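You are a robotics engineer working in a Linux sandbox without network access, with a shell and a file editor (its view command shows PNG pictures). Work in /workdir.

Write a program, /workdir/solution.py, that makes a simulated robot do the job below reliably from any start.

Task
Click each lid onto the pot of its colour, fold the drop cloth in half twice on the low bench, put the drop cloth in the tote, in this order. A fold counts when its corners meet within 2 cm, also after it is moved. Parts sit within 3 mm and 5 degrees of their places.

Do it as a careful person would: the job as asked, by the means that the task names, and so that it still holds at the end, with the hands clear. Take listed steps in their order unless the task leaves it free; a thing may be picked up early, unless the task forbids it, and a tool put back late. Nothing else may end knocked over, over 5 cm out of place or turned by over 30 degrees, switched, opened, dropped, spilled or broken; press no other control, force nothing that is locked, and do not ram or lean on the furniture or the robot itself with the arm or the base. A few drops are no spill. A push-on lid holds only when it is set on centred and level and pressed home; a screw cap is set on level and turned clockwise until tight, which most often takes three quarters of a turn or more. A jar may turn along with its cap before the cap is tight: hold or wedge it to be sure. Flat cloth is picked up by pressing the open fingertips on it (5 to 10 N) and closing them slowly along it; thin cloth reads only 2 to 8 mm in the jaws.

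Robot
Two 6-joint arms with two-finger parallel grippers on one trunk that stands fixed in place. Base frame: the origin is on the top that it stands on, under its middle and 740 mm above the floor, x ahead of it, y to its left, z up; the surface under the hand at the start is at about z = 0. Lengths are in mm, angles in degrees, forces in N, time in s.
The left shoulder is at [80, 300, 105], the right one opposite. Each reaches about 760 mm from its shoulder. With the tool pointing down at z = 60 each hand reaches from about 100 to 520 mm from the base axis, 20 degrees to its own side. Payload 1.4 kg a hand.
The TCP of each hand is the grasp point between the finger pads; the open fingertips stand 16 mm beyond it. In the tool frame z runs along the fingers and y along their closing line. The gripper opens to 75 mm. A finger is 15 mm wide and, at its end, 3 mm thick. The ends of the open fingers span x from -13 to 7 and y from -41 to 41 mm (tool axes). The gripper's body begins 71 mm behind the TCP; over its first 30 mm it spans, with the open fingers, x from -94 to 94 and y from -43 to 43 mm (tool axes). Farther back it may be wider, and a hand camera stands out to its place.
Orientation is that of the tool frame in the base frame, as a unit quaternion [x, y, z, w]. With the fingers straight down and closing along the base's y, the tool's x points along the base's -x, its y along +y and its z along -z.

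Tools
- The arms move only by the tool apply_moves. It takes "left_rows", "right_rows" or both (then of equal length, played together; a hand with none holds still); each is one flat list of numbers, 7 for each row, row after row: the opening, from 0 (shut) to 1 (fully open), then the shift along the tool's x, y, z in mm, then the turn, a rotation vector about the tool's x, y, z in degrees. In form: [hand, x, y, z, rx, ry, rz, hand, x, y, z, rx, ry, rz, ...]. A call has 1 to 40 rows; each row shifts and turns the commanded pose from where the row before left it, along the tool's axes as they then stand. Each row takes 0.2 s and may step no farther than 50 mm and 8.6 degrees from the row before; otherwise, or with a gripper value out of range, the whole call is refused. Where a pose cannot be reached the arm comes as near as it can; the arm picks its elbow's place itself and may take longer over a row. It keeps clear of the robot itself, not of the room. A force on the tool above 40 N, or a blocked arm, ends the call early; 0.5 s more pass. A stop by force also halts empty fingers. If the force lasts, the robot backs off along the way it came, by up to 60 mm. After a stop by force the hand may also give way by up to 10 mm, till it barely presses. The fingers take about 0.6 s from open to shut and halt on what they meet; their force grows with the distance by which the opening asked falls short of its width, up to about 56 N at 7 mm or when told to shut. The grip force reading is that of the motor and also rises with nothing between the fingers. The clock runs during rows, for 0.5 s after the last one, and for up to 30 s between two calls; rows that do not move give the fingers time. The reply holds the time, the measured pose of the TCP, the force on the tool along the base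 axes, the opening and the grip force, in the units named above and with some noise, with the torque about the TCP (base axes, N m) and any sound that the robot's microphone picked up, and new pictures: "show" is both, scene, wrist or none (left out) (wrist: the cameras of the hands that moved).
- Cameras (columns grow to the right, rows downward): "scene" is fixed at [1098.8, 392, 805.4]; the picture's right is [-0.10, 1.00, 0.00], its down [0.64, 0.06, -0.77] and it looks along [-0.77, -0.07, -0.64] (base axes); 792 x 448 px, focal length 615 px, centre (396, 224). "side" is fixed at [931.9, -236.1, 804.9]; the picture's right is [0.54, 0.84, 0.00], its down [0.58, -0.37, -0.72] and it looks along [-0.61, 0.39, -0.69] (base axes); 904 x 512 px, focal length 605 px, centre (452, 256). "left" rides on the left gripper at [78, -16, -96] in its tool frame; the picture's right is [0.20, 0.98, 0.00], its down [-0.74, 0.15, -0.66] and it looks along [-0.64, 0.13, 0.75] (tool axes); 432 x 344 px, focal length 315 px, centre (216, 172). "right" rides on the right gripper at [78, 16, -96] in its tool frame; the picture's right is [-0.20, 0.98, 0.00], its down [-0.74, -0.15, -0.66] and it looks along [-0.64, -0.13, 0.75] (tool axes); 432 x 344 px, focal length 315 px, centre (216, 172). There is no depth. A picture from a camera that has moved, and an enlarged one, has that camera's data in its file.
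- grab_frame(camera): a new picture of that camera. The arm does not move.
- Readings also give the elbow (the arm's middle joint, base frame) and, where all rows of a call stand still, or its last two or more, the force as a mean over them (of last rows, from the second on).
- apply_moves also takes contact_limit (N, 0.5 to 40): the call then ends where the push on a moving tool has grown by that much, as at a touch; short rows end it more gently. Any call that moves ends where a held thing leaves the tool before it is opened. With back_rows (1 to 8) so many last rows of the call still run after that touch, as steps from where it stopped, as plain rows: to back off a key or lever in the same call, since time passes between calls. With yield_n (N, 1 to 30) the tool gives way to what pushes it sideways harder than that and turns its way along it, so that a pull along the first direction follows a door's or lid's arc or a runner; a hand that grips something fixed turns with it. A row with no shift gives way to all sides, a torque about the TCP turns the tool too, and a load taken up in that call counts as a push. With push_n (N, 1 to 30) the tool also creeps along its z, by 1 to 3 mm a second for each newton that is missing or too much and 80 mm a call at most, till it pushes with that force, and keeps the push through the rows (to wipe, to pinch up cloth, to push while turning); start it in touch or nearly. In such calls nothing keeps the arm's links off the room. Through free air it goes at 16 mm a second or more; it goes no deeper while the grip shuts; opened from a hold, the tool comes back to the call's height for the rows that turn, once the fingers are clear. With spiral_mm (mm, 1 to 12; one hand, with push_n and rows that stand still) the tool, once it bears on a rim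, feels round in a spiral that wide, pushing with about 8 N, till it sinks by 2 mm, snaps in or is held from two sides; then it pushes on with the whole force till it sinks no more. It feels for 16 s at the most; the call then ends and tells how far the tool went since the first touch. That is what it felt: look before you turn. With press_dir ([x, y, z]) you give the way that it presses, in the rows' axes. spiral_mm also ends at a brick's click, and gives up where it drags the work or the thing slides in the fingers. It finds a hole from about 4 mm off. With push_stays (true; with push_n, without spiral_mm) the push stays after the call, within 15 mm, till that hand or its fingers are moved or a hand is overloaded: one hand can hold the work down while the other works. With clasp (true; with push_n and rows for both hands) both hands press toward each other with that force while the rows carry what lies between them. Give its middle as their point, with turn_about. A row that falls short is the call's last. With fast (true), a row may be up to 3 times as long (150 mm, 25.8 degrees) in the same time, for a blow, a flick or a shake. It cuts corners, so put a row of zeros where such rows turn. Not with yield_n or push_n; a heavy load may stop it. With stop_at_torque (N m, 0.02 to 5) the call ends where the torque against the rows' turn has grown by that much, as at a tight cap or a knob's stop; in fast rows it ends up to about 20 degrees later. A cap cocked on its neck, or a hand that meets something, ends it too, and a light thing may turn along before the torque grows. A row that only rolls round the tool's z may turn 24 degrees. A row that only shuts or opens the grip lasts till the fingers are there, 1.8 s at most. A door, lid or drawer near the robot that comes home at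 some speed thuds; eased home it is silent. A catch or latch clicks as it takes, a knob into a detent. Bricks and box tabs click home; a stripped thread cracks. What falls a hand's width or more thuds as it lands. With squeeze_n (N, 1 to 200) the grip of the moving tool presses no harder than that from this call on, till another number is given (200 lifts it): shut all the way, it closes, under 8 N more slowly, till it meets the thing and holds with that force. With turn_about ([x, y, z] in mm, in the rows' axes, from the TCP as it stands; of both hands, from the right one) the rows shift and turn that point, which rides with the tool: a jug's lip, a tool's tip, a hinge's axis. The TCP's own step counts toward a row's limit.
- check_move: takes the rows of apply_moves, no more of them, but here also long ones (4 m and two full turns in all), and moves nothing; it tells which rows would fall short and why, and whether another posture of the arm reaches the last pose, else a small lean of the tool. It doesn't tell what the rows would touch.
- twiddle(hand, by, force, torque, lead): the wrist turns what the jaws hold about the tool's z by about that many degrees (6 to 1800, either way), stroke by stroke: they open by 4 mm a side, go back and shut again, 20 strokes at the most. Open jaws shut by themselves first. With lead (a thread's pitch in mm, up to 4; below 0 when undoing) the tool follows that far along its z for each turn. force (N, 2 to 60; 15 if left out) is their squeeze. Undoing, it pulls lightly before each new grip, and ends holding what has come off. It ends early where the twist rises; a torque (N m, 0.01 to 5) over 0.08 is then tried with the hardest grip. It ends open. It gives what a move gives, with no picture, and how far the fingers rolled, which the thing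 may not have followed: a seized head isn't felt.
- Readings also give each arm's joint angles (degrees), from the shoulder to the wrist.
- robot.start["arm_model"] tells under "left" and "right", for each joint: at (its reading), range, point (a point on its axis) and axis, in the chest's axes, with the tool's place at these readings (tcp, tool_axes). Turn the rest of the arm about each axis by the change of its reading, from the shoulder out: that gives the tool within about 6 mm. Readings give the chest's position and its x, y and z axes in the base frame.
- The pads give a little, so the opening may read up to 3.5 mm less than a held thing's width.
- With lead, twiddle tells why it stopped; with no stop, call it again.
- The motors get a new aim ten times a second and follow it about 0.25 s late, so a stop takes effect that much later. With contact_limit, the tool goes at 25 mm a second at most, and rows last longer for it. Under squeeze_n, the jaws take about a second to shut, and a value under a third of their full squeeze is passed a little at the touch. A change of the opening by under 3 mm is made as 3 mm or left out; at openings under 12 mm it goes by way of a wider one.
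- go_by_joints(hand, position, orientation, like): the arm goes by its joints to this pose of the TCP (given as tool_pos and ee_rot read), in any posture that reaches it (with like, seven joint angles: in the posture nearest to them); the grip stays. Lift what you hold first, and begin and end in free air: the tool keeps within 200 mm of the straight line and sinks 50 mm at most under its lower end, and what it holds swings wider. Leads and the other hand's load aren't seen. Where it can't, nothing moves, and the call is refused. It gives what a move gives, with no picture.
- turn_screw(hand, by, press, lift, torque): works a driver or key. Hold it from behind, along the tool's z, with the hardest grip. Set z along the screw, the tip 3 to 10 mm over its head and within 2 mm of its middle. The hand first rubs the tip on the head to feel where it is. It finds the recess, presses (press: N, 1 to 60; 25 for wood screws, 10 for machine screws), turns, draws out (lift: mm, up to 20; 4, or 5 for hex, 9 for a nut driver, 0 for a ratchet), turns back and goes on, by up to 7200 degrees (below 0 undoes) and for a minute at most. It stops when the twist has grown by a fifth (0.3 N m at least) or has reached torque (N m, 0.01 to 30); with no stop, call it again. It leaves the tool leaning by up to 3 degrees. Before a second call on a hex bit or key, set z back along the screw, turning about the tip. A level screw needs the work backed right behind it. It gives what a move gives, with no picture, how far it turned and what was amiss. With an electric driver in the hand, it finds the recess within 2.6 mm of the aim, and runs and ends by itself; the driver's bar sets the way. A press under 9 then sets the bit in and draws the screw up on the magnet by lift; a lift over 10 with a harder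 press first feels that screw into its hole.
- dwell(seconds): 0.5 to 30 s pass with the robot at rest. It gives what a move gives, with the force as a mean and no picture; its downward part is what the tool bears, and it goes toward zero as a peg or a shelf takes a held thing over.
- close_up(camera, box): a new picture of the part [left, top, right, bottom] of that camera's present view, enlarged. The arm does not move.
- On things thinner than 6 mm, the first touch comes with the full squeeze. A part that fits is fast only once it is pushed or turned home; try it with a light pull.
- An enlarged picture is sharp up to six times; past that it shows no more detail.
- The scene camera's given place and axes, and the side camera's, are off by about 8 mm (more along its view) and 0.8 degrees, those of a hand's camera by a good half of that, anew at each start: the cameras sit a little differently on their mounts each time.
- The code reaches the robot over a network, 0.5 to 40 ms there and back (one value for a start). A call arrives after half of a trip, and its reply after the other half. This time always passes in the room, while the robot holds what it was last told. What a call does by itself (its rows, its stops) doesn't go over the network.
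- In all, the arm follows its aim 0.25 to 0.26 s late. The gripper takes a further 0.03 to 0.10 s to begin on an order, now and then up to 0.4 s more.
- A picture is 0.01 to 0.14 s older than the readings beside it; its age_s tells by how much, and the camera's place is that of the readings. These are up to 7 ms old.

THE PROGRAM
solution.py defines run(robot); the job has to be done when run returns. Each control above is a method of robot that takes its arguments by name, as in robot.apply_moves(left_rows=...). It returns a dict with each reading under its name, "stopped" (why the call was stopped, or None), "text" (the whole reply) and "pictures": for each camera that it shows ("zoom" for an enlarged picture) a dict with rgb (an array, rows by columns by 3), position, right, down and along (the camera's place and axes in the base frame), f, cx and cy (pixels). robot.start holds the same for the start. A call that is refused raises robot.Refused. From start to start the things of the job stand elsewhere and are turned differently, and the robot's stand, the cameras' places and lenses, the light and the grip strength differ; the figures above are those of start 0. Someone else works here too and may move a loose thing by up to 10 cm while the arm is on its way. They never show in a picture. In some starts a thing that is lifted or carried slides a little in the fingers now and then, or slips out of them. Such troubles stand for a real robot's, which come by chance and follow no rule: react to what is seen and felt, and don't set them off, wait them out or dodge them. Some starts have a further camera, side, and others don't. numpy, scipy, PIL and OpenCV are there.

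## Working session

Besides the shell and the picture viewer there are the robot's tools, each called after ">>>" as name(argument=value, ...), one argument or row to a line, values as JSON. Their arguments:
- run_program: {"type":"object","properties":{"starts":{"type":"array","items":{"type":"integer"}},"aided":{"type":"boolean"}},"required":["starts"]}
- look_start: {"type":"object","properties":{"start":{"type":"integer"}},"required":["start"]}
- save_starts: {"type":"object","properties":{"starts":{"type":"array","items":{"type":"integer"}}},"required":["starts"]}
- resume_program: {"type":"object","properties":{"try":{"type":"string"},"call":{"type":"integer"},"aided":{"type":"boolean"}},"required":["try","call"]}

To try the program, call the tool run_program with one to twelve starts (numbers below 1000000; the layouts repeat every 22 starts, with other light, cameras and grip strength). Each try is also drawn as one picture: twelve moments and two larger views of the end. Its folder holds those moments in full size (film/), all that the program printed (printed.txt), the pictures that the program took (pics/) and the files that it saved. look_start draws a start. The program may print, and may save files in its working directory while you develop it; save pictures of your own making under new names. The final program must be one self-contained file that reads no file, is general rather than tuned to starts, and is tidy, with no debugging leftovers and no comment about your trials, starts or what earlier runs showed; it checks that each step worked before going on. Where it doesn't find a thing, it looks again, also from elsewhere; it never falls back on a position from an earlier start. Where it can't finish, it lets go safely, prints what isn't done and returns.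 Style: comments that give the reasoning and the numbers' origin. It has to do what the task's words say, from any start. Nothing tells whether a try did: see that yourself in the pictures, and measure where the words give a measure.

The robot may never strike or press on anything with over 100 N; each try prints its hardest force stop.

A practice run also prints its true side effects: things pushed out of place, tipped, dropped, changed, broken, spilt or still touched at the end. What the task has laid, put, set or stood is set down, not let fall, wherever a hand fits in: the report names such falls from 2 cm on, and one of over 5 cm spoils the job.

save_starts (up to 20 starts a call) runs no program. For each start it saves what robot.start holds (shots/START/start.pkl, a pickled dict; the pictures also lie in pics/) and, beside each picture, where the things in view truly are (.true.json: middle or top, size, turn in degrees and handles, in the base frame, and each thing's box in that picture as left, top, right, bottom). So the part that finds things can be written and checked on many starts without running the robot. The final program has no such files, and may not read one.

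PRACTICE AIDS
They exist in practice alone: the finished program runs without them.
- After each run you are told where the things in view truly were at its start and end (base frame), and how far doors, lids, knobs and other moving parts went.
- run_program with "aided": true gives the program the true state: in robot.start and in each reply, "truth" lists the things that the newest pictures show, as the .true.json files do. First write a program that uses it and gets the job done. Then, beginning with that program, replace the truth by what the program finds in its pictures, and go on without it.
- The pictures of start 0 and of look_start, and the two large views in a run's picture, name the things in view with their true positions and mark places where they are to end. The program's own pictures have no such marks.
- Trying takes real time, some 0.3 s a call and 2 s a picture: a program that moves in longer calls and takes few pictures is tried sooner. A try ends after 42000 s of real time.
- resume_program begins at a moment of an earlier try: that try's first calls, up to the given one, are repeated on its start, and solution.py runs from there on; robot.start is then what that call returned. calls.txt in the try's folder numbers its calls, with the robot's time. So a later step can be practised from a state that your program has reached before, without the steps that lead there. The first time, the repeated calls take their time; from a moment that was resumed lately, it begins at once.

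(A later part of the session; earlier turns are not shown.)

View /workdir/view/a.png

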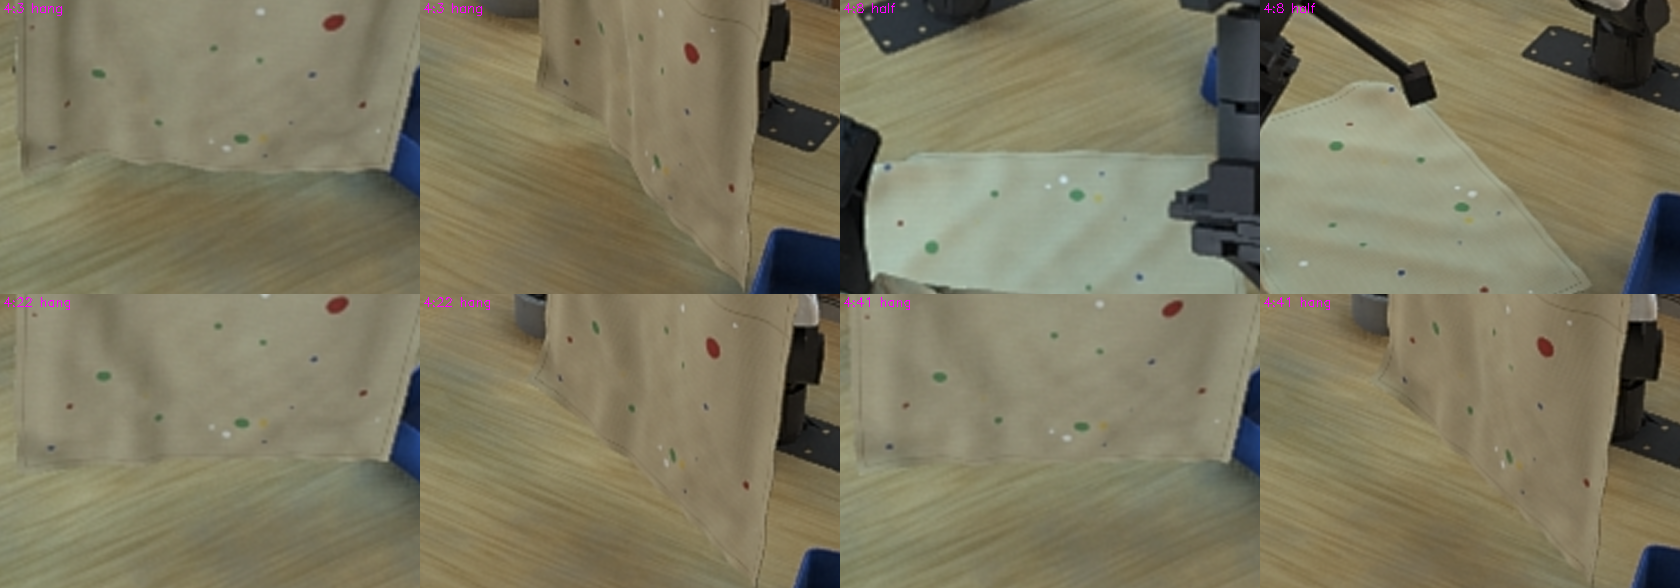

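```bash
cd /workdir; cp exp/_x.py exp/lab_pinch.py; cat > /tmp/e.py <<'EOF'
from sub import *
sub('b_motion.py','''        friction."""
        cost = 0
''','''        friction."""
        cost, fast = 0, speed > 280
''')
sub('b_motion.py','angle / (DEG * np.clip(speed / 25, 3, 7.5))))','angle / (DEG * (20 if fast else np.clip(speed / 25, 3, 7.5)))))')
sub('b_motion.py','''rest)
        return self.send(aims)

    def wait''','''rest)
        return self.send(aims, fast=fast)

    def wait''')
EOF
PYTHONPATH=. python3 /tmp/e.py; grep -n "follow(" src/*.py | cut -c1-140
sh mk.sh <<'EOF'
def main(robot):
    m=load(robot,'044_start4',Folder,'short');m.take(robot.start)
    for a in m.arms: a.low[2]=-57*DEG
    far,near=m.far,m.near
    span=m.span_of(SHORT);width=SHORT;hang=469
    frame=m.plan_fold(SHORT, span, LONG, m.strain_at_side)
    wishes = {arm: m.plan_touch(arm, frame(25, (width + side * span) / 2), m.inward(arm, frame) + arm.hold.yaw, alone=True, fence=m.fence(arm, frame, span)) for arm, side in zip((far,near), (-1, 1))}
    sags=(25,15)
    arc=[(35,17),(145,-25),(230,-115),(270,-200),(280,-235)]
    arc2=[(35,5),(145,-60),(230,-150),(280,-235)]
    tests=[('fast500',arc,500,22,(1,2)),('fast350',arc,350,22,(1,2)),('v240',arc,240,22,(1,2)),('shallow',[(145,-38),(290,-235)],130,22,(2,3)),
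           ('fast500b',arc2,500,22,(1,2)),('fast500hi',arc,500,52,(1,2)),('fast500lo',arc,500,-8,(1,2)),('fast700',arc,700,22,(1,2)),('fast350b',arc2,350,22,(1,2)),('shallowlo',[(145,-38),(290,-235)],130,-3,(2,3))]
    for k,(name,way,speed,above,ease) in enumerate(tests):
        if k: m.carry_edge(frame,width,span-15,[(130,.75*hang),(20,hang+30)],sags,wishes=wishes,speed=180)
        m.carry_edge(frame,width,span,[(-55,hang+above)],sags,wishes=wishes,speed=180,rest=8,ease=GENTLY)
        see(m,'hang '+name);note('FR',[frame.measure(c).round() for c in truth_corners(m)])
        m.carry_edge(frame,width,span,[(a,hang+u+(above-22)*(u>-200)) for a,u in way],sags,speed=speed,ease=ease,rest=2)
        see(m,'half '+name);note('FR',[frame.measure(c).round() for c in truth_corners(m)])
EOF
```

```text
src/b_motion.py:147:    def follow(self, paths, speed=180.0, rest=0, ease=(2, 3)):
src/b_motion.py:195:        return self.follow({arm: arm.inverse(*line)}, speed, rest)
src/b_motion.py:269:            if self.follow({arm: path}, speed, rest):
src/d_survey.py:206:                if path is not None and self.follow({arm: path}, 260):
src/d_survey.py:294:            if path is None or not self.follow({arm: path}, 260):
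src/d_survey.py:377:            if path is not None and self.follow({arm: path}, 260):
src/e_lids.py:224:            self.follow({arm: np.vstack([arm.inverse(*line) for line in lines])}, 90)
src/f_hands.py:155:        if not self.follow(paths, speed, rest, ease):
src/f_hands.py:181:                if path is not None and self.follow({arm: path}, 260):
src/i_fold.py:105:            self.follow({arm: path if np.isfinite(path).all() else joint_line(arm.q, q[best])})
```

>>> resume_program(
  try="044_start4",
  call=514,
  aided=true,
)

```text
start 4: the program ran to its end; ended at 937 s after 69 calls; force stops 0; side effects: drop cloth is still touched; picture: runs/047_start4/film.png
truly, at the start (base frame, mm): pot lid middle [443.0, -173.0, 19.0], turned 68.0 degrees; pot lid middle [553.0, -191.0, 19.0], turned 103.0 degrees; pot lid middle [295.0, -189.0, 19.0], turned 90.0 degrees; pot lid middle [365.0, -215.0, 19.0], turned -74.0 degrees; drop cloth middle [460.0, 177.0, 26.0], its own corners [[374.0, 268.0, 1.0], [449.0, 180.0, 1.0], [391.0, 42.0, 1.0], [525.0, 179.0, 1.0]], 17% lying open; low bench top [250.0, 230.0, 0.0], turned 90.0 degrees; tote top [398.0, 597.0, 4.0], turned 105.0 degrees; paint pot board middle [415.0, -135.0, 9.0], turned 90.0 degrees; paint pot strip middle [415.0, -99.0, 33.0], turned 90.0 degrees; tote middle [398.0, 597.0, 30.0], turned 105.0 degrees
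truly, at the end (base frame, mm): pot lid middle [443.0, -173.0, 19.0], turned 68.0 degrees; pot lid middle [553.0, -191.0, 19.0], turned 103.0 degrees; pot lid middle [295.0, -189.0, 19.0], turned 90.0 degrees; pot lid middle [365.0, -215.0, 19.0], turned -74.0 degrees; drop cloth middle [487.0, 168.0, 66.0], its own corners [[397.0, 420.0, 1.0], [240.0, 104.0, 1.0], [446.0, -11.0, 218.0], [610.0, 259.0, 226.0]], 59% lying open; low bench top [250.0, 230.0, 0.0], turned 90.0 degrees; tote top [398.0, 597.0, 4.0], turned 105.0 degrees; paint pot strip middle [415.0, -99.0, 33.0], turned 90.0 degrees; paint pot board middle [415.0, -135.0, 9.0], turned 90.0 degrees
```

```bash
cd /workdir; grep -E '##|FR|!' runs/047_start4/notes.txt | sed -E 's/array\(//g; s/\[\[.*\]\] sides//; s/\[\(.l.*//' | cut -c1-200; cd dev; python3 ks.py 047 'half.* F' 5 340
```

```text
0:    ! 839.70 None ['taken']
3: ## hang fast500 t=845  [342 432 306 444] 
3: FR [[-55., 349.]), [-35.,   7.]), [-51.,  -2.]), [-59., 304.])]
6: ## half fast500 t=847  [352 280 314 321] 
6: FR [[ 36., 302.]), [ 93., -45.]), [266.,  -0.]), [271., 315.])]
10: ## hang fast350 t=854  [347 433 306 444] 
10: FR [[-52., 352.]), [-42.,   5.]), [-55.,  -1.]), [-59., 306.])]
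13: ## half fast350 t=857  [319 241 315 299] 
13: FR [[ 55., 300.]), [164.,  -1.]), [265.,   1.]), [270., 316.])]
17: ## hang v240 t=864  [338 411 309 444] 
17: FR [[-61., 320.]), [  1., -11.]), [-51.,  -7.]), [-60., 302.])]
20: ## half v240 t=868  [337 242 316 274] 
20: FR [[112., 352.]), [155.,  18.]), [264.,  -1.]), [270., 315.])]
24: ## hang shallow t=875  [340 412 306 444] 
24: FR [[-55., 351.]), [-8., 14.]), [-54.,  -1.]), [-60., 305.])]
27: ## half shallow t=880  [333 278 316 326] 
27: FR [[ 36., 319.]), [116.,  -5.]), [276.,   0.]), [279., 316.])]
31: ## hang fast500b t=886  [343 413 307 443] 
31: FR [[-61., 344.]), [-11.,   4.]), [-52.,  -1.]), [-59., 306.])]
34: ## half fast500b t=888  [333 307 316 369] 
34: FR [[-23., 304.]), [ 62., -19.]), [271.,   1.]), [278., 317.])]
38: ## hang fast500hi t=896  [343 405 307 442] 
38: FR [[-60., 328.]), [ -8., -10.]), [-52.,  -6.]), [-58., 301.])]
41: ## half fast500hi t=898  [326 244 315 304] 
41: FR [[ 46., 312.]), [142.,   0.]), [263.,   1.]), [270., 316.])]
45: ## hang fast500lo t=905  [331 417 308 442] 
45: FR [[-61., 344.]), [-17.,  16.]), [-54.,  -2.]), [-60., 306.])]
48: ## half fast500lo t=907  [333 288 313 358] 
48: FR [[-18., 304.]), [ 79., -15.]), [269.,   2.]), [270., 315.])]
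52: ## hang fast700 t=914  [340 408 307 444] 
52: FR [[-71., 335.]), [-9.,  1.]), [-53.,  -5.]), [-60., 302.])]
55: ## half fast700 t=916  [334 273 315 339] 
55: FR [[  4., 284.]), [108., -33.]), [269.,   1.]), [270., 316.])]
59: ## hang fast350b t=922  [344 416 306 444] 
59: FR [[-58., 347.]), [-18.,   5.]), [-54.,  -3.]), [-62., 303.])]
62: ## half fast350b t=925  [336 286 315 335] 
62: FR [[  2., 311.]), [ 86., -15.]), [266.,   1.]), [264., 317.])]
66: ## hang shallowlo t=932  [346 415 309 445] 
66: FR [[-67., 338.]), [-18.,  -5.]), [-54.,  -4.]), [-60., 305.])]
69: ## half shallowlo t=937  [352 320 316 349] 
69: FR [[ 15., 348.]), [37., -4.]), [273.,  -1.]), [280., 315.])]
20
```

View /workdir/view/a.png

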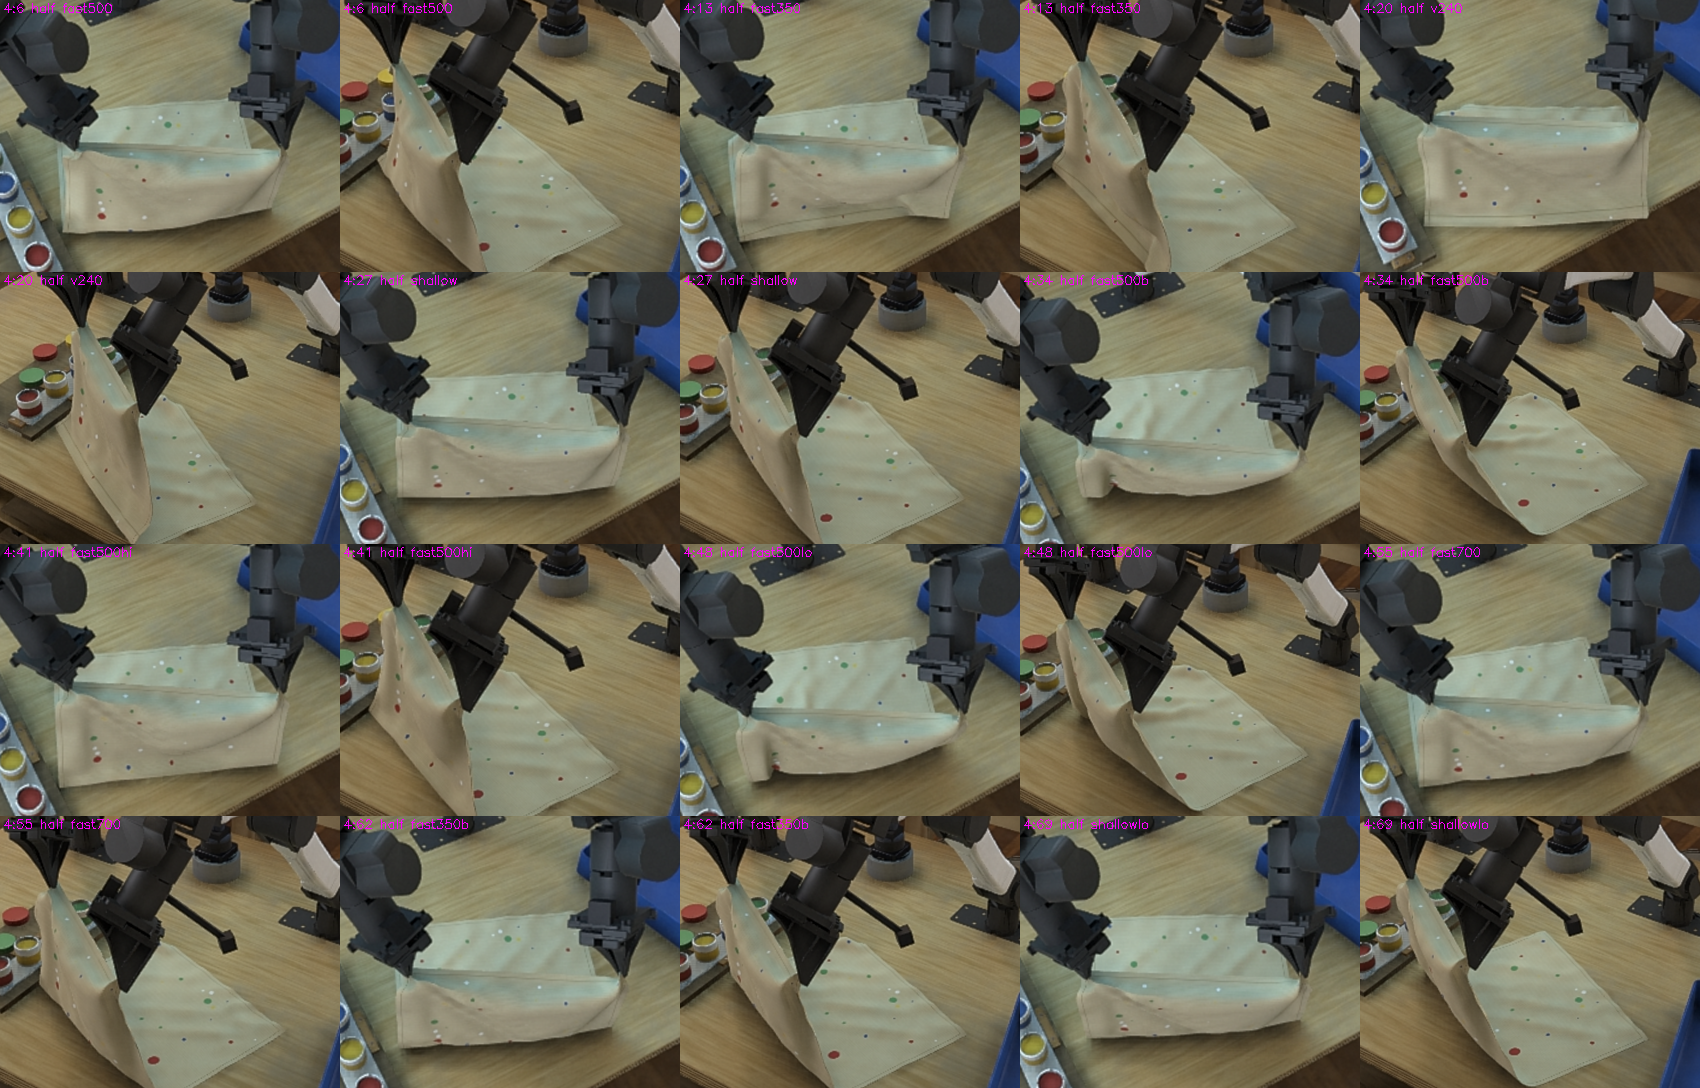

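```bash
cd /workdir; cat > /tmp/e.py <<'EOF'
from sub import *
sub('b_motion.py','cost, fast = 0, speed > 280','cost = 0')
sub('b_motion.py','(DEG * (20 if fast else np.clip(speed / 25, 3, 7.5)))','(DEG * np.clip(speed / 25, 3, 7.5))')
sub('b_motion.py','self.send(aims, fast=fast)','self.send(aims)')
sub('i_fold.py','''DROP = 12.0''','''# A hanging edge digs in and rolls under, unless it is dragged for about 100 mm while it barely
# bears on the bench. The hands' way for that: ahead of where the edge comes to lie, and up from
# where it just touches.
DRAG_WAY = ((-85, 8), (115, -52))
DROP = 12.0''')
sub('i_fold.py','for ahead, up in ((-50, length), (0.61 * length, 0.43 * length)))','for ahead, up in ((DRAG_WAY[0][0], length - 20), (0.54 * length, 0.45 * length)))')
between('i_fold.py','        self.carry_edge(frame, width, span, [(-55, hang + 22)]','        shots = [self.look_back','''        (back, high), (ahead, low) = DRAG_WAY
        self.carry_edge(frame, width, span, [(back, hang + 30)], sags, wishes=wishes, speed=180,
                        rest=2, ease=GENTLY)
        see(self, 'hang')
        self.carry_edge(frame, width, span, [(back + 3, hang + high), (ahead, hang + low),
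                                             (0.55 * hang, 0.5 * hang)], sags, speed=130)
''')
sub('i_fold.py','sags = np.array([0.035 * hang * (arm.opening > 1.5) for arm in arms])','sags = np.array([30.0 * (arm.opening > 1.5) for arm in arms])')
sub('i_fold.py','np.clip(sags + ahead / 2, -10, 0.17 * hang)','np.clip(sags + 0.75 * ahead, -20, 85)')
sub('i_fold.py','for attempt in range(5):','for attempt in range(7):')
sub('i_fold.py','> 35 + 15 * attempt:','> 35 + 10 * attempt:')
sub('i_fold.py','[(0.55 * hang, 0.45 * hang), (0.3 * hang, 0.24 * hang)]','[(0.5 * hang, 0.43 * hang), (0.3 * hang, 0.24 * hang)]')
EOF
PYTHONPATH=. python3 /tmp/e.py; python3 build.py exp/lab_pinch.py; cd dev; python3 pl4.py
```

```text
frame [230. -89.   0.] 40.0 cost 11.548184696578973
0.8058459758758545
left [409.  42.   0.] [6.] yaw off 0.0 lean 29.99999999999999
right [251. -91.   0.] [2.] yaw off 0.0 lean 25.000000000000004
frame [410.  -9.   0.] -50.0 cost 12.95049054263983
frame [ 170. -114.    0.] -50.0 cost 16.719232743392638
0.3842742443084717
right [ 324. -274.    0.] [2.] yaw off 0.0 lean 25.000000000000004
left [ 191. -116.    0.] [2.] yaw off 0.0 lean 25.000000000000004
frame [270. 126.   0.] -40.0 cost 8.774529782511372
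frame [250. -67.   0.] 20.0 cost 18.190304989720033
0.5638744831085205
left [463.  -6.   0.] [6.] yaw off 9.99999999999999 lean 29.99999999999999
right [269. -76.   0.] [2.] yaw off 0.0 lean 25.000000000000004
frame [450.  33.   0.] -50.0 cost 15.216869105101463
frame [210.  78.   0.] -20.0 cost 29.295559220954445
0.17612600326538086
right [423.  16.   0.] [4.] yaw off 0.0 lean 25.000000000000004
left [229.  87.   0.] [2.] yaw off 0.0 lean 25.000000000000004
frame [230. 118.   0.] -50.0 cost 9.957612153776228
```

>>> resume_program(
  try="044_start4",
  call=514,
  aided=true,
)

```text
start 4: the program ran to its end; ended at 1078 s after 176 calls; force stops 0; side effects: none; picture: runs/048_start4/film.png
truly, at the start (base frame, mm): pot lid middle [443.0, -173.0, 19.0], turned 68.0 degrees; pot lid middle [553.0, -191.0, 19.0], turned 103.0 degrees; pot lid middle [295.0, -189.0, 19.0], turned 90.0 degrees; pot lid middle [365.0, -215.0, 19.0], turned -74.0 degrees; drop cloth middle [460.0, 177.0, 26.0], its own corners [[374.0, 268.0, 1.0], [449.0, 180.0, 1.0], [391.0, 42.0, 1.0], [525.0, 179.0, 1.0]], 17% lying open; low bench top [250.0, 230.0, 0.0], turned 90.0 degrees; tote top [398.0, 597.0, 4.0], turned 105.0 degrees; paint pot board middle [415.0, -135.0, 9.0], turned 90.0 degrees; paint pot strip middle [415.0, -99.0, 33.0], turned 90.0 degrees; tote middle [398.0, 597.0, 30.0], turned 105.0 degrees
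truly, at the end (base frame, mm): pot lid middle [471.0, -190.0, 19.0], turned 73.0 degrees; pot lid middle [581.0, -199.0, 19.0], turned 107.0 degrees; pot lid middle [405.0, -233.0, 19.0], turned -74.0 degrees; drop cloth middle [374.0, -110.0, 26.0], its own corners [[424.0, 86.0, 1.0], [213.0, -156.0, 1.0], [233.0, -211.0, 2.0], [453.0, 10.0, 7.0]], 35% lying open; low bench top [250.0, 230.0, 0.0], turned 90.0 degrees; tote top [398.0, 597.0, 4.0], turned 105.0 degrees; paint pot strip middle [438.0, -119.0, 33.0], turned 95.0 degrees; paint pot board middle [440.0, -154.0, 9.0], turned 95.0 degrees
saved lab after own call 35
```

```bash
cd /workdir; grep -E 'LAB|TROUBLE|laid|lower|## (held|rel)' runs/048_start4/notes.txt | cut -c1-200
```

```text
8: laid [-44. -21.] [6.7 5.9] sags [30. 30.]
17: laid [-10.9   2.9] [-18.1 -18.4] sags [-3.  14.3]
20: lower right [ 149.1 -117.4    0. ] [Corner([ 181.1 -164.9] in 18 angle 89 straight 1.00 hems [4.1 6. ])]
21: lower left [410.6  83.9   0. ] []
23: lower right [ 149.1 -117.4    0. ] [Corner([ 180.7 -163. ] in 17 angle 89 straight 1.00 hems [-0.9  2.5])]
24: lower left [410.6  83.9   0. ] [Corner([417.6  88.6] in -102 angle 90 straight 1.00 hems [10.2 11.5])]
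27: ## held t=890 [[409, 76, 1], [220, -207, 1], [267, -219, 44], [481, -19, 24]] sides [340  64 293 121] [('l', 3, 5, 2.0, 'F'), ('r', 2, 26, 2.0, 'F')]
33: ## released t=894 [[410, 77, 1], [217, -205, 1], [252, -229, 21], [480, -16, 4]] sides [341  46 312 116] []
35: TROUBLE the cloth lies out of the left hand's reach
52: LAB c0 inset 18 ahead 0 drop 4 flat 1 o 2.4 moved [ 0.3  2.7 -2. ] shut/up/rel [-16.8   3.4   4.9] [-17.4   2.4   5.2] [-18.  -16.7   1. ]
53: TROUBLE no clear way for the left arm
70: LAB c0 inset 18 ahead 12 drop 4 flat 1 o 3.1 moved [ 9.   2.4 -0.9] shut/up/rel [-21.    6.2  11.9] [-20.1   4.5   9.7] [ -5.3 -29.3   1. ]
71: TROUBLE no clear way for the left arm
89: LAB c0 inset 26 ahead 0 drop 4 flat 0 o 3.1 moved [ 0.1  6.  -1. ] shut/up/rel [-12.    0.1  21.9] [-11.6   0.2  20.7] [-22.3 -24.7   1. ]
90: TROUBLE no clear way for the left arm
107: LAB c0 inset 26 ahead 14 drop 4 flat 0 o 2.7 moved [ 4.3 -1.9 -2.3] shut/up/rel [-42.    2.6  18.3] [-41.4   1.1  14.8] [-36.4  -8.6   1. ]
108: TROUBLE no clear way for the left arm
125: LAB c0 inset 18 ahead 0 drop 14 flat 0 o 2.7 moved [ 0.5  2.2 -2.3] shut/up/rel [-17.5   3.1  13.1] [-15.4   2.2  11.9] [-15.9   6.9   1. ]
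126: TROUBLE no clear way for the left arm
143: LAB c0 inset 26 ahead 0 drop 14 flat 0 o 2.7 moved [-1.5 -1.  -2.6] shut/up/rel [-23.9   3.2  11.5] [-24.4   2.8  11.5] [-25.1  12.7   3. ]
144: TROUBLE no clear way for the left arm
160: LAB c0 inset 18 ahead 12 drop 14 flat 0 o 2.7 moved [ 4.8 -1.  -2.8] shut/up/rel [-21.5   4.3  12.7] [-17.6   2.9  11.9] [-19.9   8.5   5. ]
161: TROUBLE no clear way for the left arm
176: LAB c0 inset 26 ahead 14 drop 14 flat 0 o 2.7 moved [ 2.  -1.9 -2.9] shut/up/rel [-24.5   4.7  12.9] [-21.    1.9  11.8] [-24.7   8.5   1. ]
```

```bash
cd /workdir/dev; python3 ks.py 048 '(shut|rel) H' 6 280
```

```text
18
```

View /workdir/view/a.png

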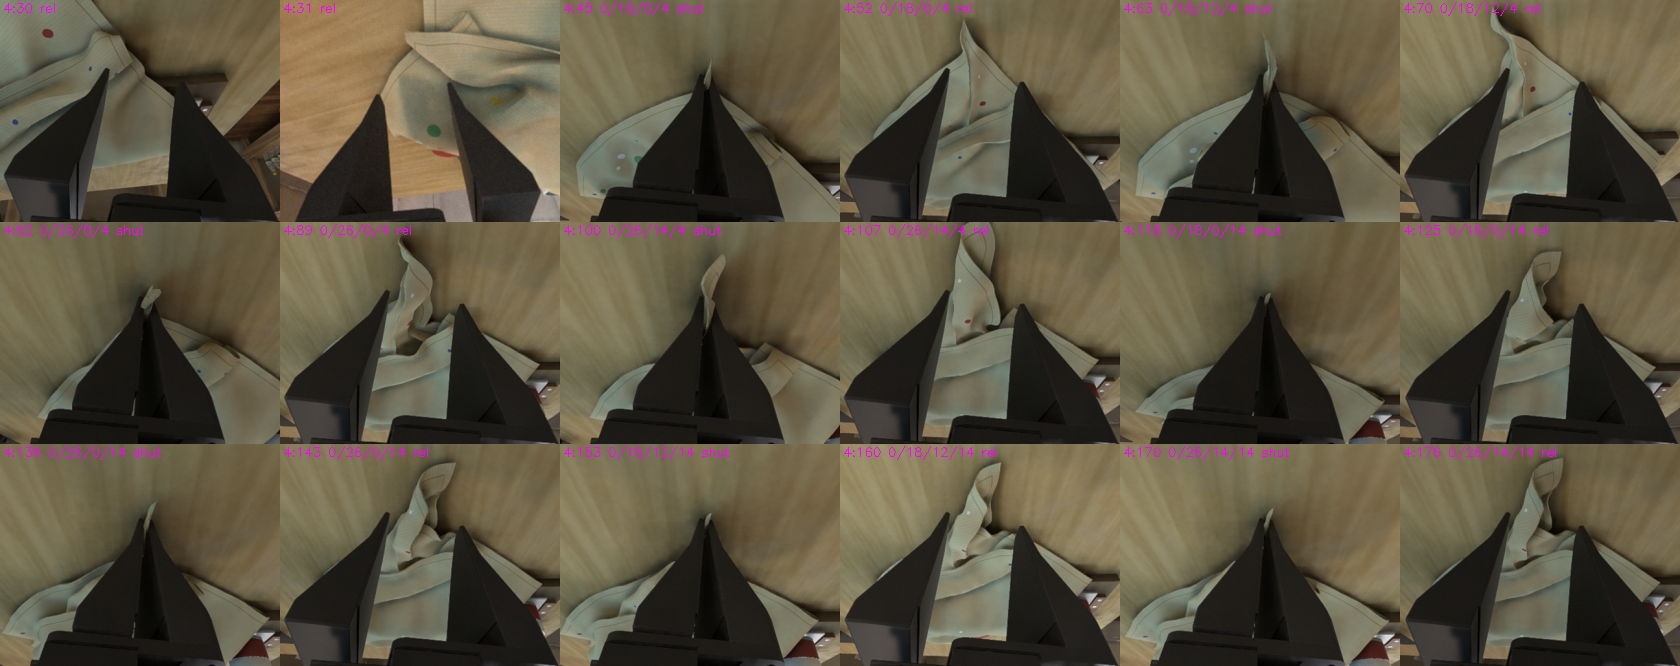

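```bash
cd /workdir; cat > /tmp/e.py <<'EOF'
from sub import *
sub('f_hands.py',', force=7.0, ahead=np.zeros(3)):',', force=7.0):')
between('f_hands.py','        push = np.r_[np.linalg.solve','        if not self.send({arm: arm.aim + stir}','')
between('i_fold.py','        def lying(f):\n            return sum(shortfall(self.room(f(ahead, across)), 50, 5)','        def holding','''        def lying(f):
            rooms = [np.min([self.room(f(ahead, across)) for across in np.linspace(0, width, 4)], 0)
                     for ahead in (DRAG_WAY[0][0], -10, length / 4, length / 2 + 30)]
            return (shortfall(rooms[0], 30, -5) + sum(shortfall(room, 50, 5) for room in rooms[1:])) / 6

''')
EOF
PYTHONPATH=. python3 /tmp/e.py; sh mk.sh <<'EOF'
def main(robot):
    m=load(robot,'044_start4',Folder,'short');m.take(robot.start)
    for a in m.arms: a.low[2]=-57*DEG
    m.take_short_edge=lambda:None
    global save
    s=save;save=lambda m,name:(m.__dict__.pop('take_short_edge',None),s(m,name))
    m.stow(m.fold_again(m.fold_once()))
EOF
cd dev; python3 pl4.py; ls ../runs/*/state.pkl | tr '\n' ' '
```

```text
frame [250. -49.   0.] 29.999999999999996 cost 14.850788993406233
0.4960329532623291
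left [449.  49.   0.] [3.] yaw off 0.0 lean 29.99999999999999
right [270. -54.   0.] [2.] yaw off 0.0 lean 25.000000000000004
frame [410.  -9.   0.] -50.0 cost 12.95049054263983
frame [230. 106.   0.] -29.999999999999996 cost 19.441505683095528
0.2680788040161133
right [429.   8.   0.] [9.] yaw off -29.99999999999999 lean 14.999999999999995
left [250. 111.   0.] [2.] yaw off 0.0 lean 25.000000000000004
frame [310. 106.   0.] -29.999999999999996 cost 9.396446807398473
frame [250. -67.   0.] 20.0 cost 19.744553401902863
0.32048773765563965
left [463.  -6.   0.] [6.] yaw off 9.99999999999999 lean 29.99999999999999
right [269. -76.   0.] [2.] yaw off 0.0 lean 25.000000000000004
frame [250.  73.   0.] -29.999999999999996 cost 15.824422834370766
frame [210.  78.   0.] -20.0 cost 31.03704003565535
0.3920106887817383
right [423.  16.   0.] [4.] yaw off 0.0 lean 25.000000000000004
left [229.  87.   0.] [2.] yaw off 0.0 lean 25.000000000000004
frame [230. 118.   0.] -50.0 cost 9.957612153776228
../runs/023_start0/state.pkl ../runs/023_start14/state.pkl ../runs/024_start14/state.pkl ../runs/026_start14/state.pkl ../runs/027_start14/state.pkl ../runs/029_start0/state.pkl ../runs/030_start0/state.pkl ../runs/035_start1/state.pkl ../runs/035_start11/state.pkl ../runs/035_start15/state.pkl ../runs/035_start16/state.pkl ../runs/035_start18/state.pkl ../runs/035_start26/state.pkl ../runs/035_start31/state.pkl ../runs/035_start33/state.pkl ../runs/035_start5/state.pkl ../runs/036_start0/state.pkl ../runs/036_start1/state.pkl ../runs/036_start15/state.pkl ../runs/036_start17/state.pkl ../runs/036_start19/state.pkl ../runs/036_start26/state.pkl ../runs/036_start33/state.pkl ../runs/036_start5/state.pkl ../runs/038_start0/state.pkl ../runs/038_start1/state.pkl ../runs/038_start15/state.pkl ../runs/038_start17/state.pkl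 ../runs/038_start19/state.pkl ../runs/038_start26/state.pkl ../runs/038_start33/state.pkl ../runs/038_start5/state.pkl ../runs/039_start0/state.pkl ../runs/039_start1/state.pkl ../runs/039_start15/state.pkl ../runs/039_start17/state.pkl ../runs/039_start19/state.pkl ../runs/039_start26/state.pkl ../runs/039_start33/state.pkl ../runs/039_start5/state.pkl ../runs/040_start0/state.pkl ../runs/040_start1/state.pkl ../runs/040_start15/state.pkl ../runs/040_start17/state.pkl ../runs/040_start19/state.pkl ../runs/040_start26/state.pkl ../runs/040_start33/state.pkl ../runs/040_start5/state.pkl ../runs/041_start0/state.pkl ../runs/041_start1/state.pkl ../runs/041_start15/state.pkl ../runs/041_start17/state.pkl ../runs/041_start19/state.pkl ../runs/041_start26/state.pkl ../runs/041_start33/state.pkl ../runs/041_start5/state.pkl ../runs/042_start0/state.pkl ../runs/042_start1/state.pkl ../runs/042_start13/state.pkl ../runs/042_start14/state.pkl ../runs/042_start15/state.pkl ../runs/042_start17/state.pkl ../runs/042_start19/state.pkl ../runs/042_start2/state.pkl ../runs/042_start26/state.pkl ../runs/042_start33/state.pkl ../runs/042_start5/state.pkl ../runs/042_start9/state.pkl ../runs/043_start0/state.pkl ../runs/043_start1/state.pkl ../runs/043_start13/state.pkl ../runs/043_start14/state.pkl ../runs/043_start15/state.pkl ../runs/043_start19/state.pkl ../runs/043_start2/state.pkl ../runs/043_start26/state.pkl ../runs/043_start5/state.pkl ../runs/043_start9/state.pkl ../runs/044_start0/state.pkl ../runs/044_start1/state.pkl ../runs/044_start13/state.pkl ../runs/044_start19/state.pkl ../runs/044_start2/state.pkl ../runs/044_start4/state.pkl ../runs/044_start6/state.pkl ../runs/044_start7/state.pkl 
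```

>>> resume_program(
  try="044_start4",
  call=514,
  aided=true,
)

```text
start 4: the program crashed; ended at 913 s after 51 calls; force stops 0; side effects: drop cloth is still touched; picture: runs/049_start4/film.png
truly, at the start (base frame, mm): pot lid middle [443.0, -173.0, 19.0], turned 68.0 degrees; pot lid middle [553.0, -191.0, 19.0], turned 103.0 degrees; pot lid middle [295.0, -189.0, 19.0], turned 90.0 degrees; pot lid middle [365.0, -215.0, 19.0], turned -74.0 degrees; drop cloth middle [460.0, 177.0, 26.0], its own corners [[374.0, 268.0, 1.0], [449.0, 180.0, 1.0], [391.0, 42.0, 1.0], [525.0, 179.0, 1.0]], 17% lying open; low bench top [250.0, 230.0, 0.0], turned 90.0 degrees; tote top [398.0, 597.0, 4.0], turned 105.0 degrees; paint pot board middle [415.0, -135.0, 9.0], turned 90.0 degrees; paint pot strip middle [415.0, -99.0, 33.0], turned 90.0 degrees; tote middle [398.0, 597.0, 30.0], turned 105.0 degrees
truly, at the end (base frame, mm): pot lid middle [443.0, -173.0, 19.0], turned 68.0 degrees; pot lid middle [553.0, -191.0, 19.0], turned 103.0 degrees; pot lid middle [295.0, -189.0, 19.0], turned 90.0 degrees; pot lid middle [365.0, -215.0, 19.0], turned -74.0 degrees; drop cloth middle [402.0, 189.0, 4.0], its own corners [[367.0, 396.0, 1.0], [234.0, 63.0, 1.0], [224.0, 81.0, 12.0], [373.0, 387.0, 3.0]], 46% lying open; low bench top [250.0, 230.0, 0.0], turned 90.0 degrees; tote top [398.0, 597.0, 4.0], turned 105.0 degrees; paint pot strip middle [415.0, -99.0, 33.0], turned 90.0 degrees; paint pot board middle [415.0, -135.0, 9.0], turned 90.0 degrees
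saved short after own call 0
saved once after own call 33
Traceback (most recent call last):
  File "solution.py", line 2802, in run
    main(robot if type(robot).__name__ == 'Replay' else Recorder(robot))
    ~~~~^^^^^^^^^^^^^^^^^^^^^^^^^^^^^^^^^^^^^^^^^^^^^^^^^^^^^^^^^^^^^^^^
  File "solution.py", line 2855, in main
    m.stow(m.fold_again(m.fold_once()))
           ~~~~~~~~~~~~^^^^^^^^^^^^^^^
  File "solution.py", line 2710, in fold_again
    taken = self.take_edge(self.side_of(frame), HALF_LONG)
  File "solution.py", line 2615, in take_edge
    raise Trouble("the cloth's edge does not lie flat")
<run_path>.Trouble: the cloth's edge does not lie flat
```

```bash
cd /workdir; grep -v carry runs/049_start4/notes.txt | cut -c1-220
```

```text
0:    ! 839.70 None ['taken']
0: frame [230.  105.9   0. ] -30.00 cost 19.44
3: ## hang t=844 [[331, 453, 22], [186, 141, 19], [158, 147, 452], [305, 414, 464]] sides [344 433 305 444] [('l', 3, 11, 2.0, 'F'), ('r', 2, 21, 2.0, 'F')]
4: look back right 14.38 0.74 150 20 -25
6: look back left 33.75 0.00 60 0 35
8: ## half t=852 [[374, 399, 1], [227, 79, 1], [462, -14, 231], [602, 251, 213]] sides [352 341 300 344] [('l', 3, 8, 2.0, 'F'), ('r', 2, 24, 2.0, 'F')]
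8: fit 18.97 1 [220.3 106.1   0. ] [0. 0. 0.] -26.00
8: laid [ -8.5 -31.5] [-4.6 -5.4] sags [30. 30.]
11: lower right [220.3 106.1   0. ] [Corner([227.7  77.1] in 24 angle 91 straight 1.00 hems [9.7 9.4])]
12: lower left [365.  402.7   0. ] []
14: lower right [220.3 106.1   0. ] [Corner([226.8  77.3] in 23 angle 89 straight 1.00 hems [9.8 8.9])]
15: lower left [365.  402.7   0. ] [Corner([369.3 400.6] in -68 angle 90 straight 1.00 hems [ 7.5 11.7])]
19: placed right [1.9 3.9 1.9] yaw off -8.62
23: placed left [-2.3 -1.  -0.2] yaw off -5.23
26: ## placed t=878 [[370, 401, 2], [224, 82, 2], [235, 102, 31], [374, 391, 19]] sides [350  36 320  20] [('l', 3, 7, 2.0, 'F'), ('r', 2, 19, 2.0, 'F')]
30: ## folded t=880 [[370, 401, 1], [223, 77, 2], [217, 89, 12], [376, 392, 3]] sides [355  16 342  11] []
31: top 3.07 1.41 -6.00
31: gap right 26.38 top at [229.4 103.5   1. ] lower [226.8  77.3   1. ]
32: top 10.55 10.55 0.00
32: gap left 17.00 top at [361.3 415.6   1. ] lower [369.3 400.6   1. ]
37: corners right [442.8 -17.9   0. ] [Corner([434.2 -17.1] in 110 angle 94 straight 1.00 hems [-0.4 -3.9])]
40: close [Corner([429.  -17.3] in 110 angle 91 straight 1.00 hems [ 4.1 -1.4])]
40: pinch right Corner([429.  -17.3] in 110 angle 91 straight 1.00 hems [ 4.1 -1.4]) yaw 79.66 lean 10.00
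43: pressed [-1.  -3.   1.3] [-1.6, -2.0, 9.1] level 0.57
45: shut [-7.6 -2.6  3.1] 3.10 48.00
48: corners left [226.8  77.3   0. ] [Corner([236.   61.8] in 33 angle 107 straight 0.43 hems [ 3.4 -1.6])]
51: corners left [273.4  95.4   0. ] [Corner([234.5  61.4] in 33 angle 106 straight 0.36 hems [ 3.8 -0.8]), Corner([228.   80.9] in 8 angle 107 straight 0.21 hems [-0.5  3.4])]
```

```bash
cd /workdir/dev; python3 ks.py 049 ':(19|23|31|32|37|40|48|51) .*H|folded F' 5 340
```

```text
8
```

View /workdir/view/a.png

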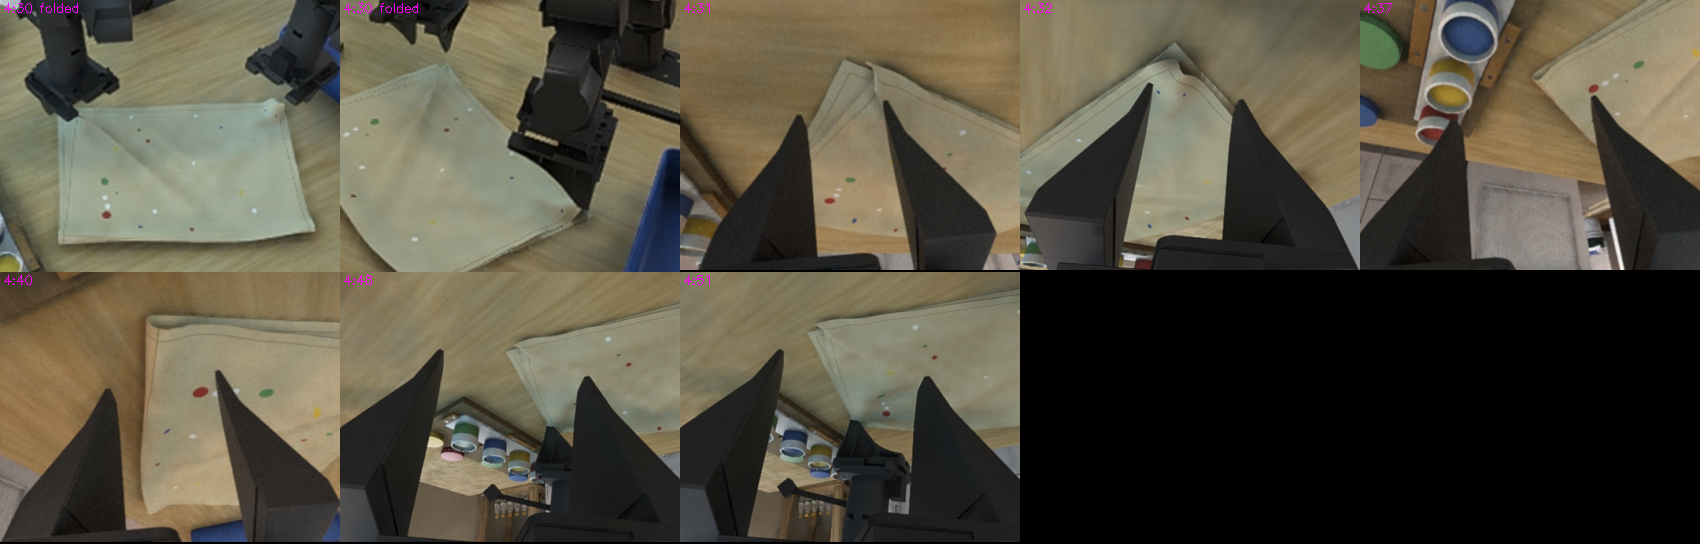

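```bash
cd /workdir/dev; cat > zf.py <<'EOF'
"""zf.py RUN regex cols [half px]: hand shots zoomed on the fingertips, true corners drawn"""
from kept import *
import re
cols=int(sys.argv[3]);half=float(sys.argv[4]) if len(sys.argv)>4 else 70;W=1680//cols
ims=[]
for s in shots(sys.argv[1]):
    t='%s %s'%(s.name,s.tag)
    if not s.hand or not re.search(sys.argv[2],t): continue
    c=np.array([216,110]);z=W/2/half
    im=cv2.warpAffine(s.rgb,np.array([[z,0,W/2-z*c[0]],[0,z,W/2-z*c[1]]]),(W,W),flags=cv2.INTER_CUBIC)
    if s.corners is not None:
      u=s.pixel(np.array(s.corners,float))
      for j in range(4):
        p=tuple(map(int,np.clip((u[j]-c)*z+W/2,-99,999)));cv2.circle(im,p,3,(255,0,0),1);cv2.putText(im,str(j),(p[0]+4,p[1]),0,.4,(255,0,0),1)
    ims.append(label(im,t[4:]))
print(len(ims));sheet(ims,cols,'/workdir/view/a.png')
EOF
python3 zf.py 049 ':([4-9]|[12][0-9]|3[12]) ' 5 95
```

```text
9
```

View /workdir/view/a.png

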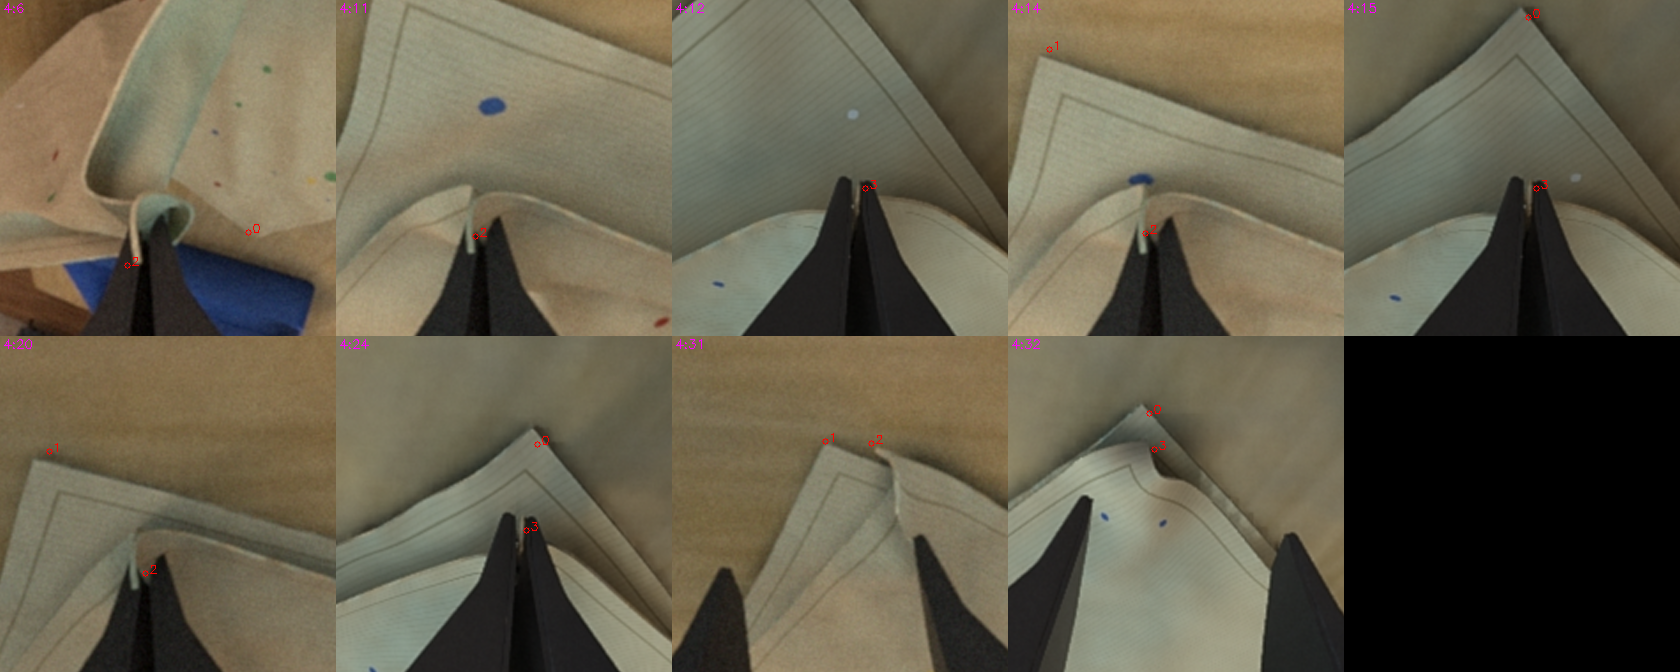

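```bash
cd /workdir; cat > /tmp/e.py <<'EOF'
from sub import *
between('g_chart.py','    def corners(self, near','        found = []\n','''    def corner_fits(self, places, headings, length=40):
        """How well right angles at these places, facing these ways, part cloth from wood."""
        fits = []
        for way in headings:
            sides = []
            for side in (-1, 1):
                ahead, out = Corner(UP, way).edge(side)
                inner = np.arange(7, length, 4)[:, None] * ahead - 3.5 * out
                outer = np.arange(-9, length, 4)[:, None] * ahead + 4 * out
                inside, outside = (self.at(self.cloth, places[:, None] + strip).mean(1)
                                   for strip in (inner, outer))
                unseen = 1 - self.at(self.seen, places[:, None] + outer).mean(1)
                sides.append(inside - outside - 0.6 * unseen)
            fits.append(np.minimum(*sides))
        return np.array(fits)

    def stack(self, expected, reach):
        """The outline's corner where several layers lie on each other, or None."""
        places = square_round(expected.place, reach, 1.5, 1.0)
        headings = expected.inward + np.arange(-21, 22, 3) * DEG
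        fits = self.corner_fits(places, headings, 56)
        way, k = np.nonzero(fits > fits.max() - 0.06)
        corner = Corner(places[k].mean(0), headings[way].mean())
        for k, side in enumerate((-1, 1)):
            corner.hems[k] = self.stitches(corner, side, np.arange(5, 24, 0.5)).max()
        note('stack', fits.max(), corner, 'expected', expected.place)
        return corner if fits.max() > 0.45 else None

    def corners(self, near, reach, inward, spread):
        """The corners within reach of a place that face about this way, the best first."""
        rim = cv2.morphologyEx((self.cloth > 0.5).astype(np.uint8), cv2.MORPH_GRADIENT,
                               np.ones((5, 5), np.uint8)) > 0
        rim &= self.seen & (norm((self.places - near)[..., :2]) < reach)
        every = max(1, round(2 / self.step))
        places = self.places[::every, ::every][rim[::every, ::every]]
        headings = inward + np.arange(-spread, spread + DEG, 8 * DEG)
        fits = self.corner_fits(places, headings)
''')
sub('h_spread.py','def try_corner(self, arm, corner, inset, layered, **options):','def try_corner(self, arm, corner, inset, **options):')
sub('h_spread.py','close.square and (corner.flat or layered):','close.square and corner.flat:')
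sub('h_spread.py','wanted=None, insist=False, inset=20, layered=False, **options):','wanted=None, inset=20, **options):')
sub('h_spread.py','''        else, unless it insists, another. Where layers cover each other's stitches, a square
        outline has to do."""''','''        else another."""''')
between('h_spread.py','                    if corner.likely or layered','            yield from sorted','''                    if corner.likely and (not wanted or wanted(corner)):
                        yield corner
                    elif corner.likely:
                        others.append(corner)
''')
sub('h_spread.py','corner, inset, layered, **(options','corner, inset, **(options')
between('i_fold.py','    def take_edge(','    def find_lower_corners(','''    def take_stack(self, arm, corner, inset, **options):
        """Pinches all the layers at a corner of the folded cloth. Gives the corner as seen."""
        for _ in range(4):
            tool, chart = self.approach(arm, corner, inset, **options)
            seen = chart.stack(corner, 40)
            if not seen:
                self.set_jaws({arm: JAW})
                shot = self.look_at(arm, corner.place, corner.inward, self.drapes(50))
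                corner = shot and self.chart(shot, corner.place, 170).stack(corner, 105) or corner
            elif norm(seen.place - corner.place) > 25:
                corner = seen
            elif self.pinch(arm, seen, tool, inset):
                keep(self, self.hand_shot(arm), 'shut')
                return seen
        raise Trouble("a corner of the folded cloth is not to be had")

''')
between('i_fold.py','                corners = chart.corners(frame(0, across), 55','            if len(found) == 2','''                expected = Corner(frame(0, across), self.inward(arm, frame))
                if layered:
                    corners = [chart.stack(expected, 45)]
                else:
                    corners = [c for c in chart.corners(expected.place, 55, expected.inward, 24 * DEG)
                               if c.square and c.flat]
                note('lower', arm.name, frame(0, across), corners)
                if any(corners):
                    found[arm] = corners[0]
''')
between('i_fold.py','        taken = self.take_edge(','        see(self, \'side','''        side = self.side_of(frame)
        # The open corners first: the other pinch draws at the cloth, and could part them.
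        pair = self.take_stack(near, Corner(frame(0), self.inward(near, side)), 20,
                               fence=self.fence(near, side, HALF_LONG - 30))
        bend = self.take_stack(far, Corner(side(0), self.inward(far, side)), 18)
        width = norm(pair.place - bend.place)
''')
between('i_fold.py','        if not self.take_corner(arm, [corner.place]','        frame, tool = self.plan_stow','''        self.take_stack(arm, corner, 24)
''')
sub('i_fold.py','''        self.carry({arm: [arm.tip + 60 * UP] for arm in self.arms})
''','''        self.carry({arm: [arm.tip + 60 * UP] for arm in self.arms})
        see(self, 'raised')
''')
sub('i_fold.py','self.among(self.drapes(50), lambda: self.park(frame(0)[None], [near]))','self.among(self.drapes(50), lambda: self.park(frame(0)[None], [far]))')
sub('i_fold.py','return width - sum(arm.hold.inset[0] for arm in self.arms) * np.sqrt(0.5)','return width - sum(arm.hold.inset[0] for arm in self.arms)')
EOF
PYTHONPATH=. python3 /tmp/e.py; sh mk.sh <<'EOF'
def main(robot):
    m=load(robot,'049_start4',Folder,'once');m.take(robot.start)
    m.stow(m.fold_again(m.lower))
EOF
sed -n '546,549p' runs/049_start4/calls.txt | cut -c1-100
```

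```text
546 882.2 s apply_moves
547 884.4 s apply_moves
548 887.7 s apply_moves
549 889.1 s apply_moves
```

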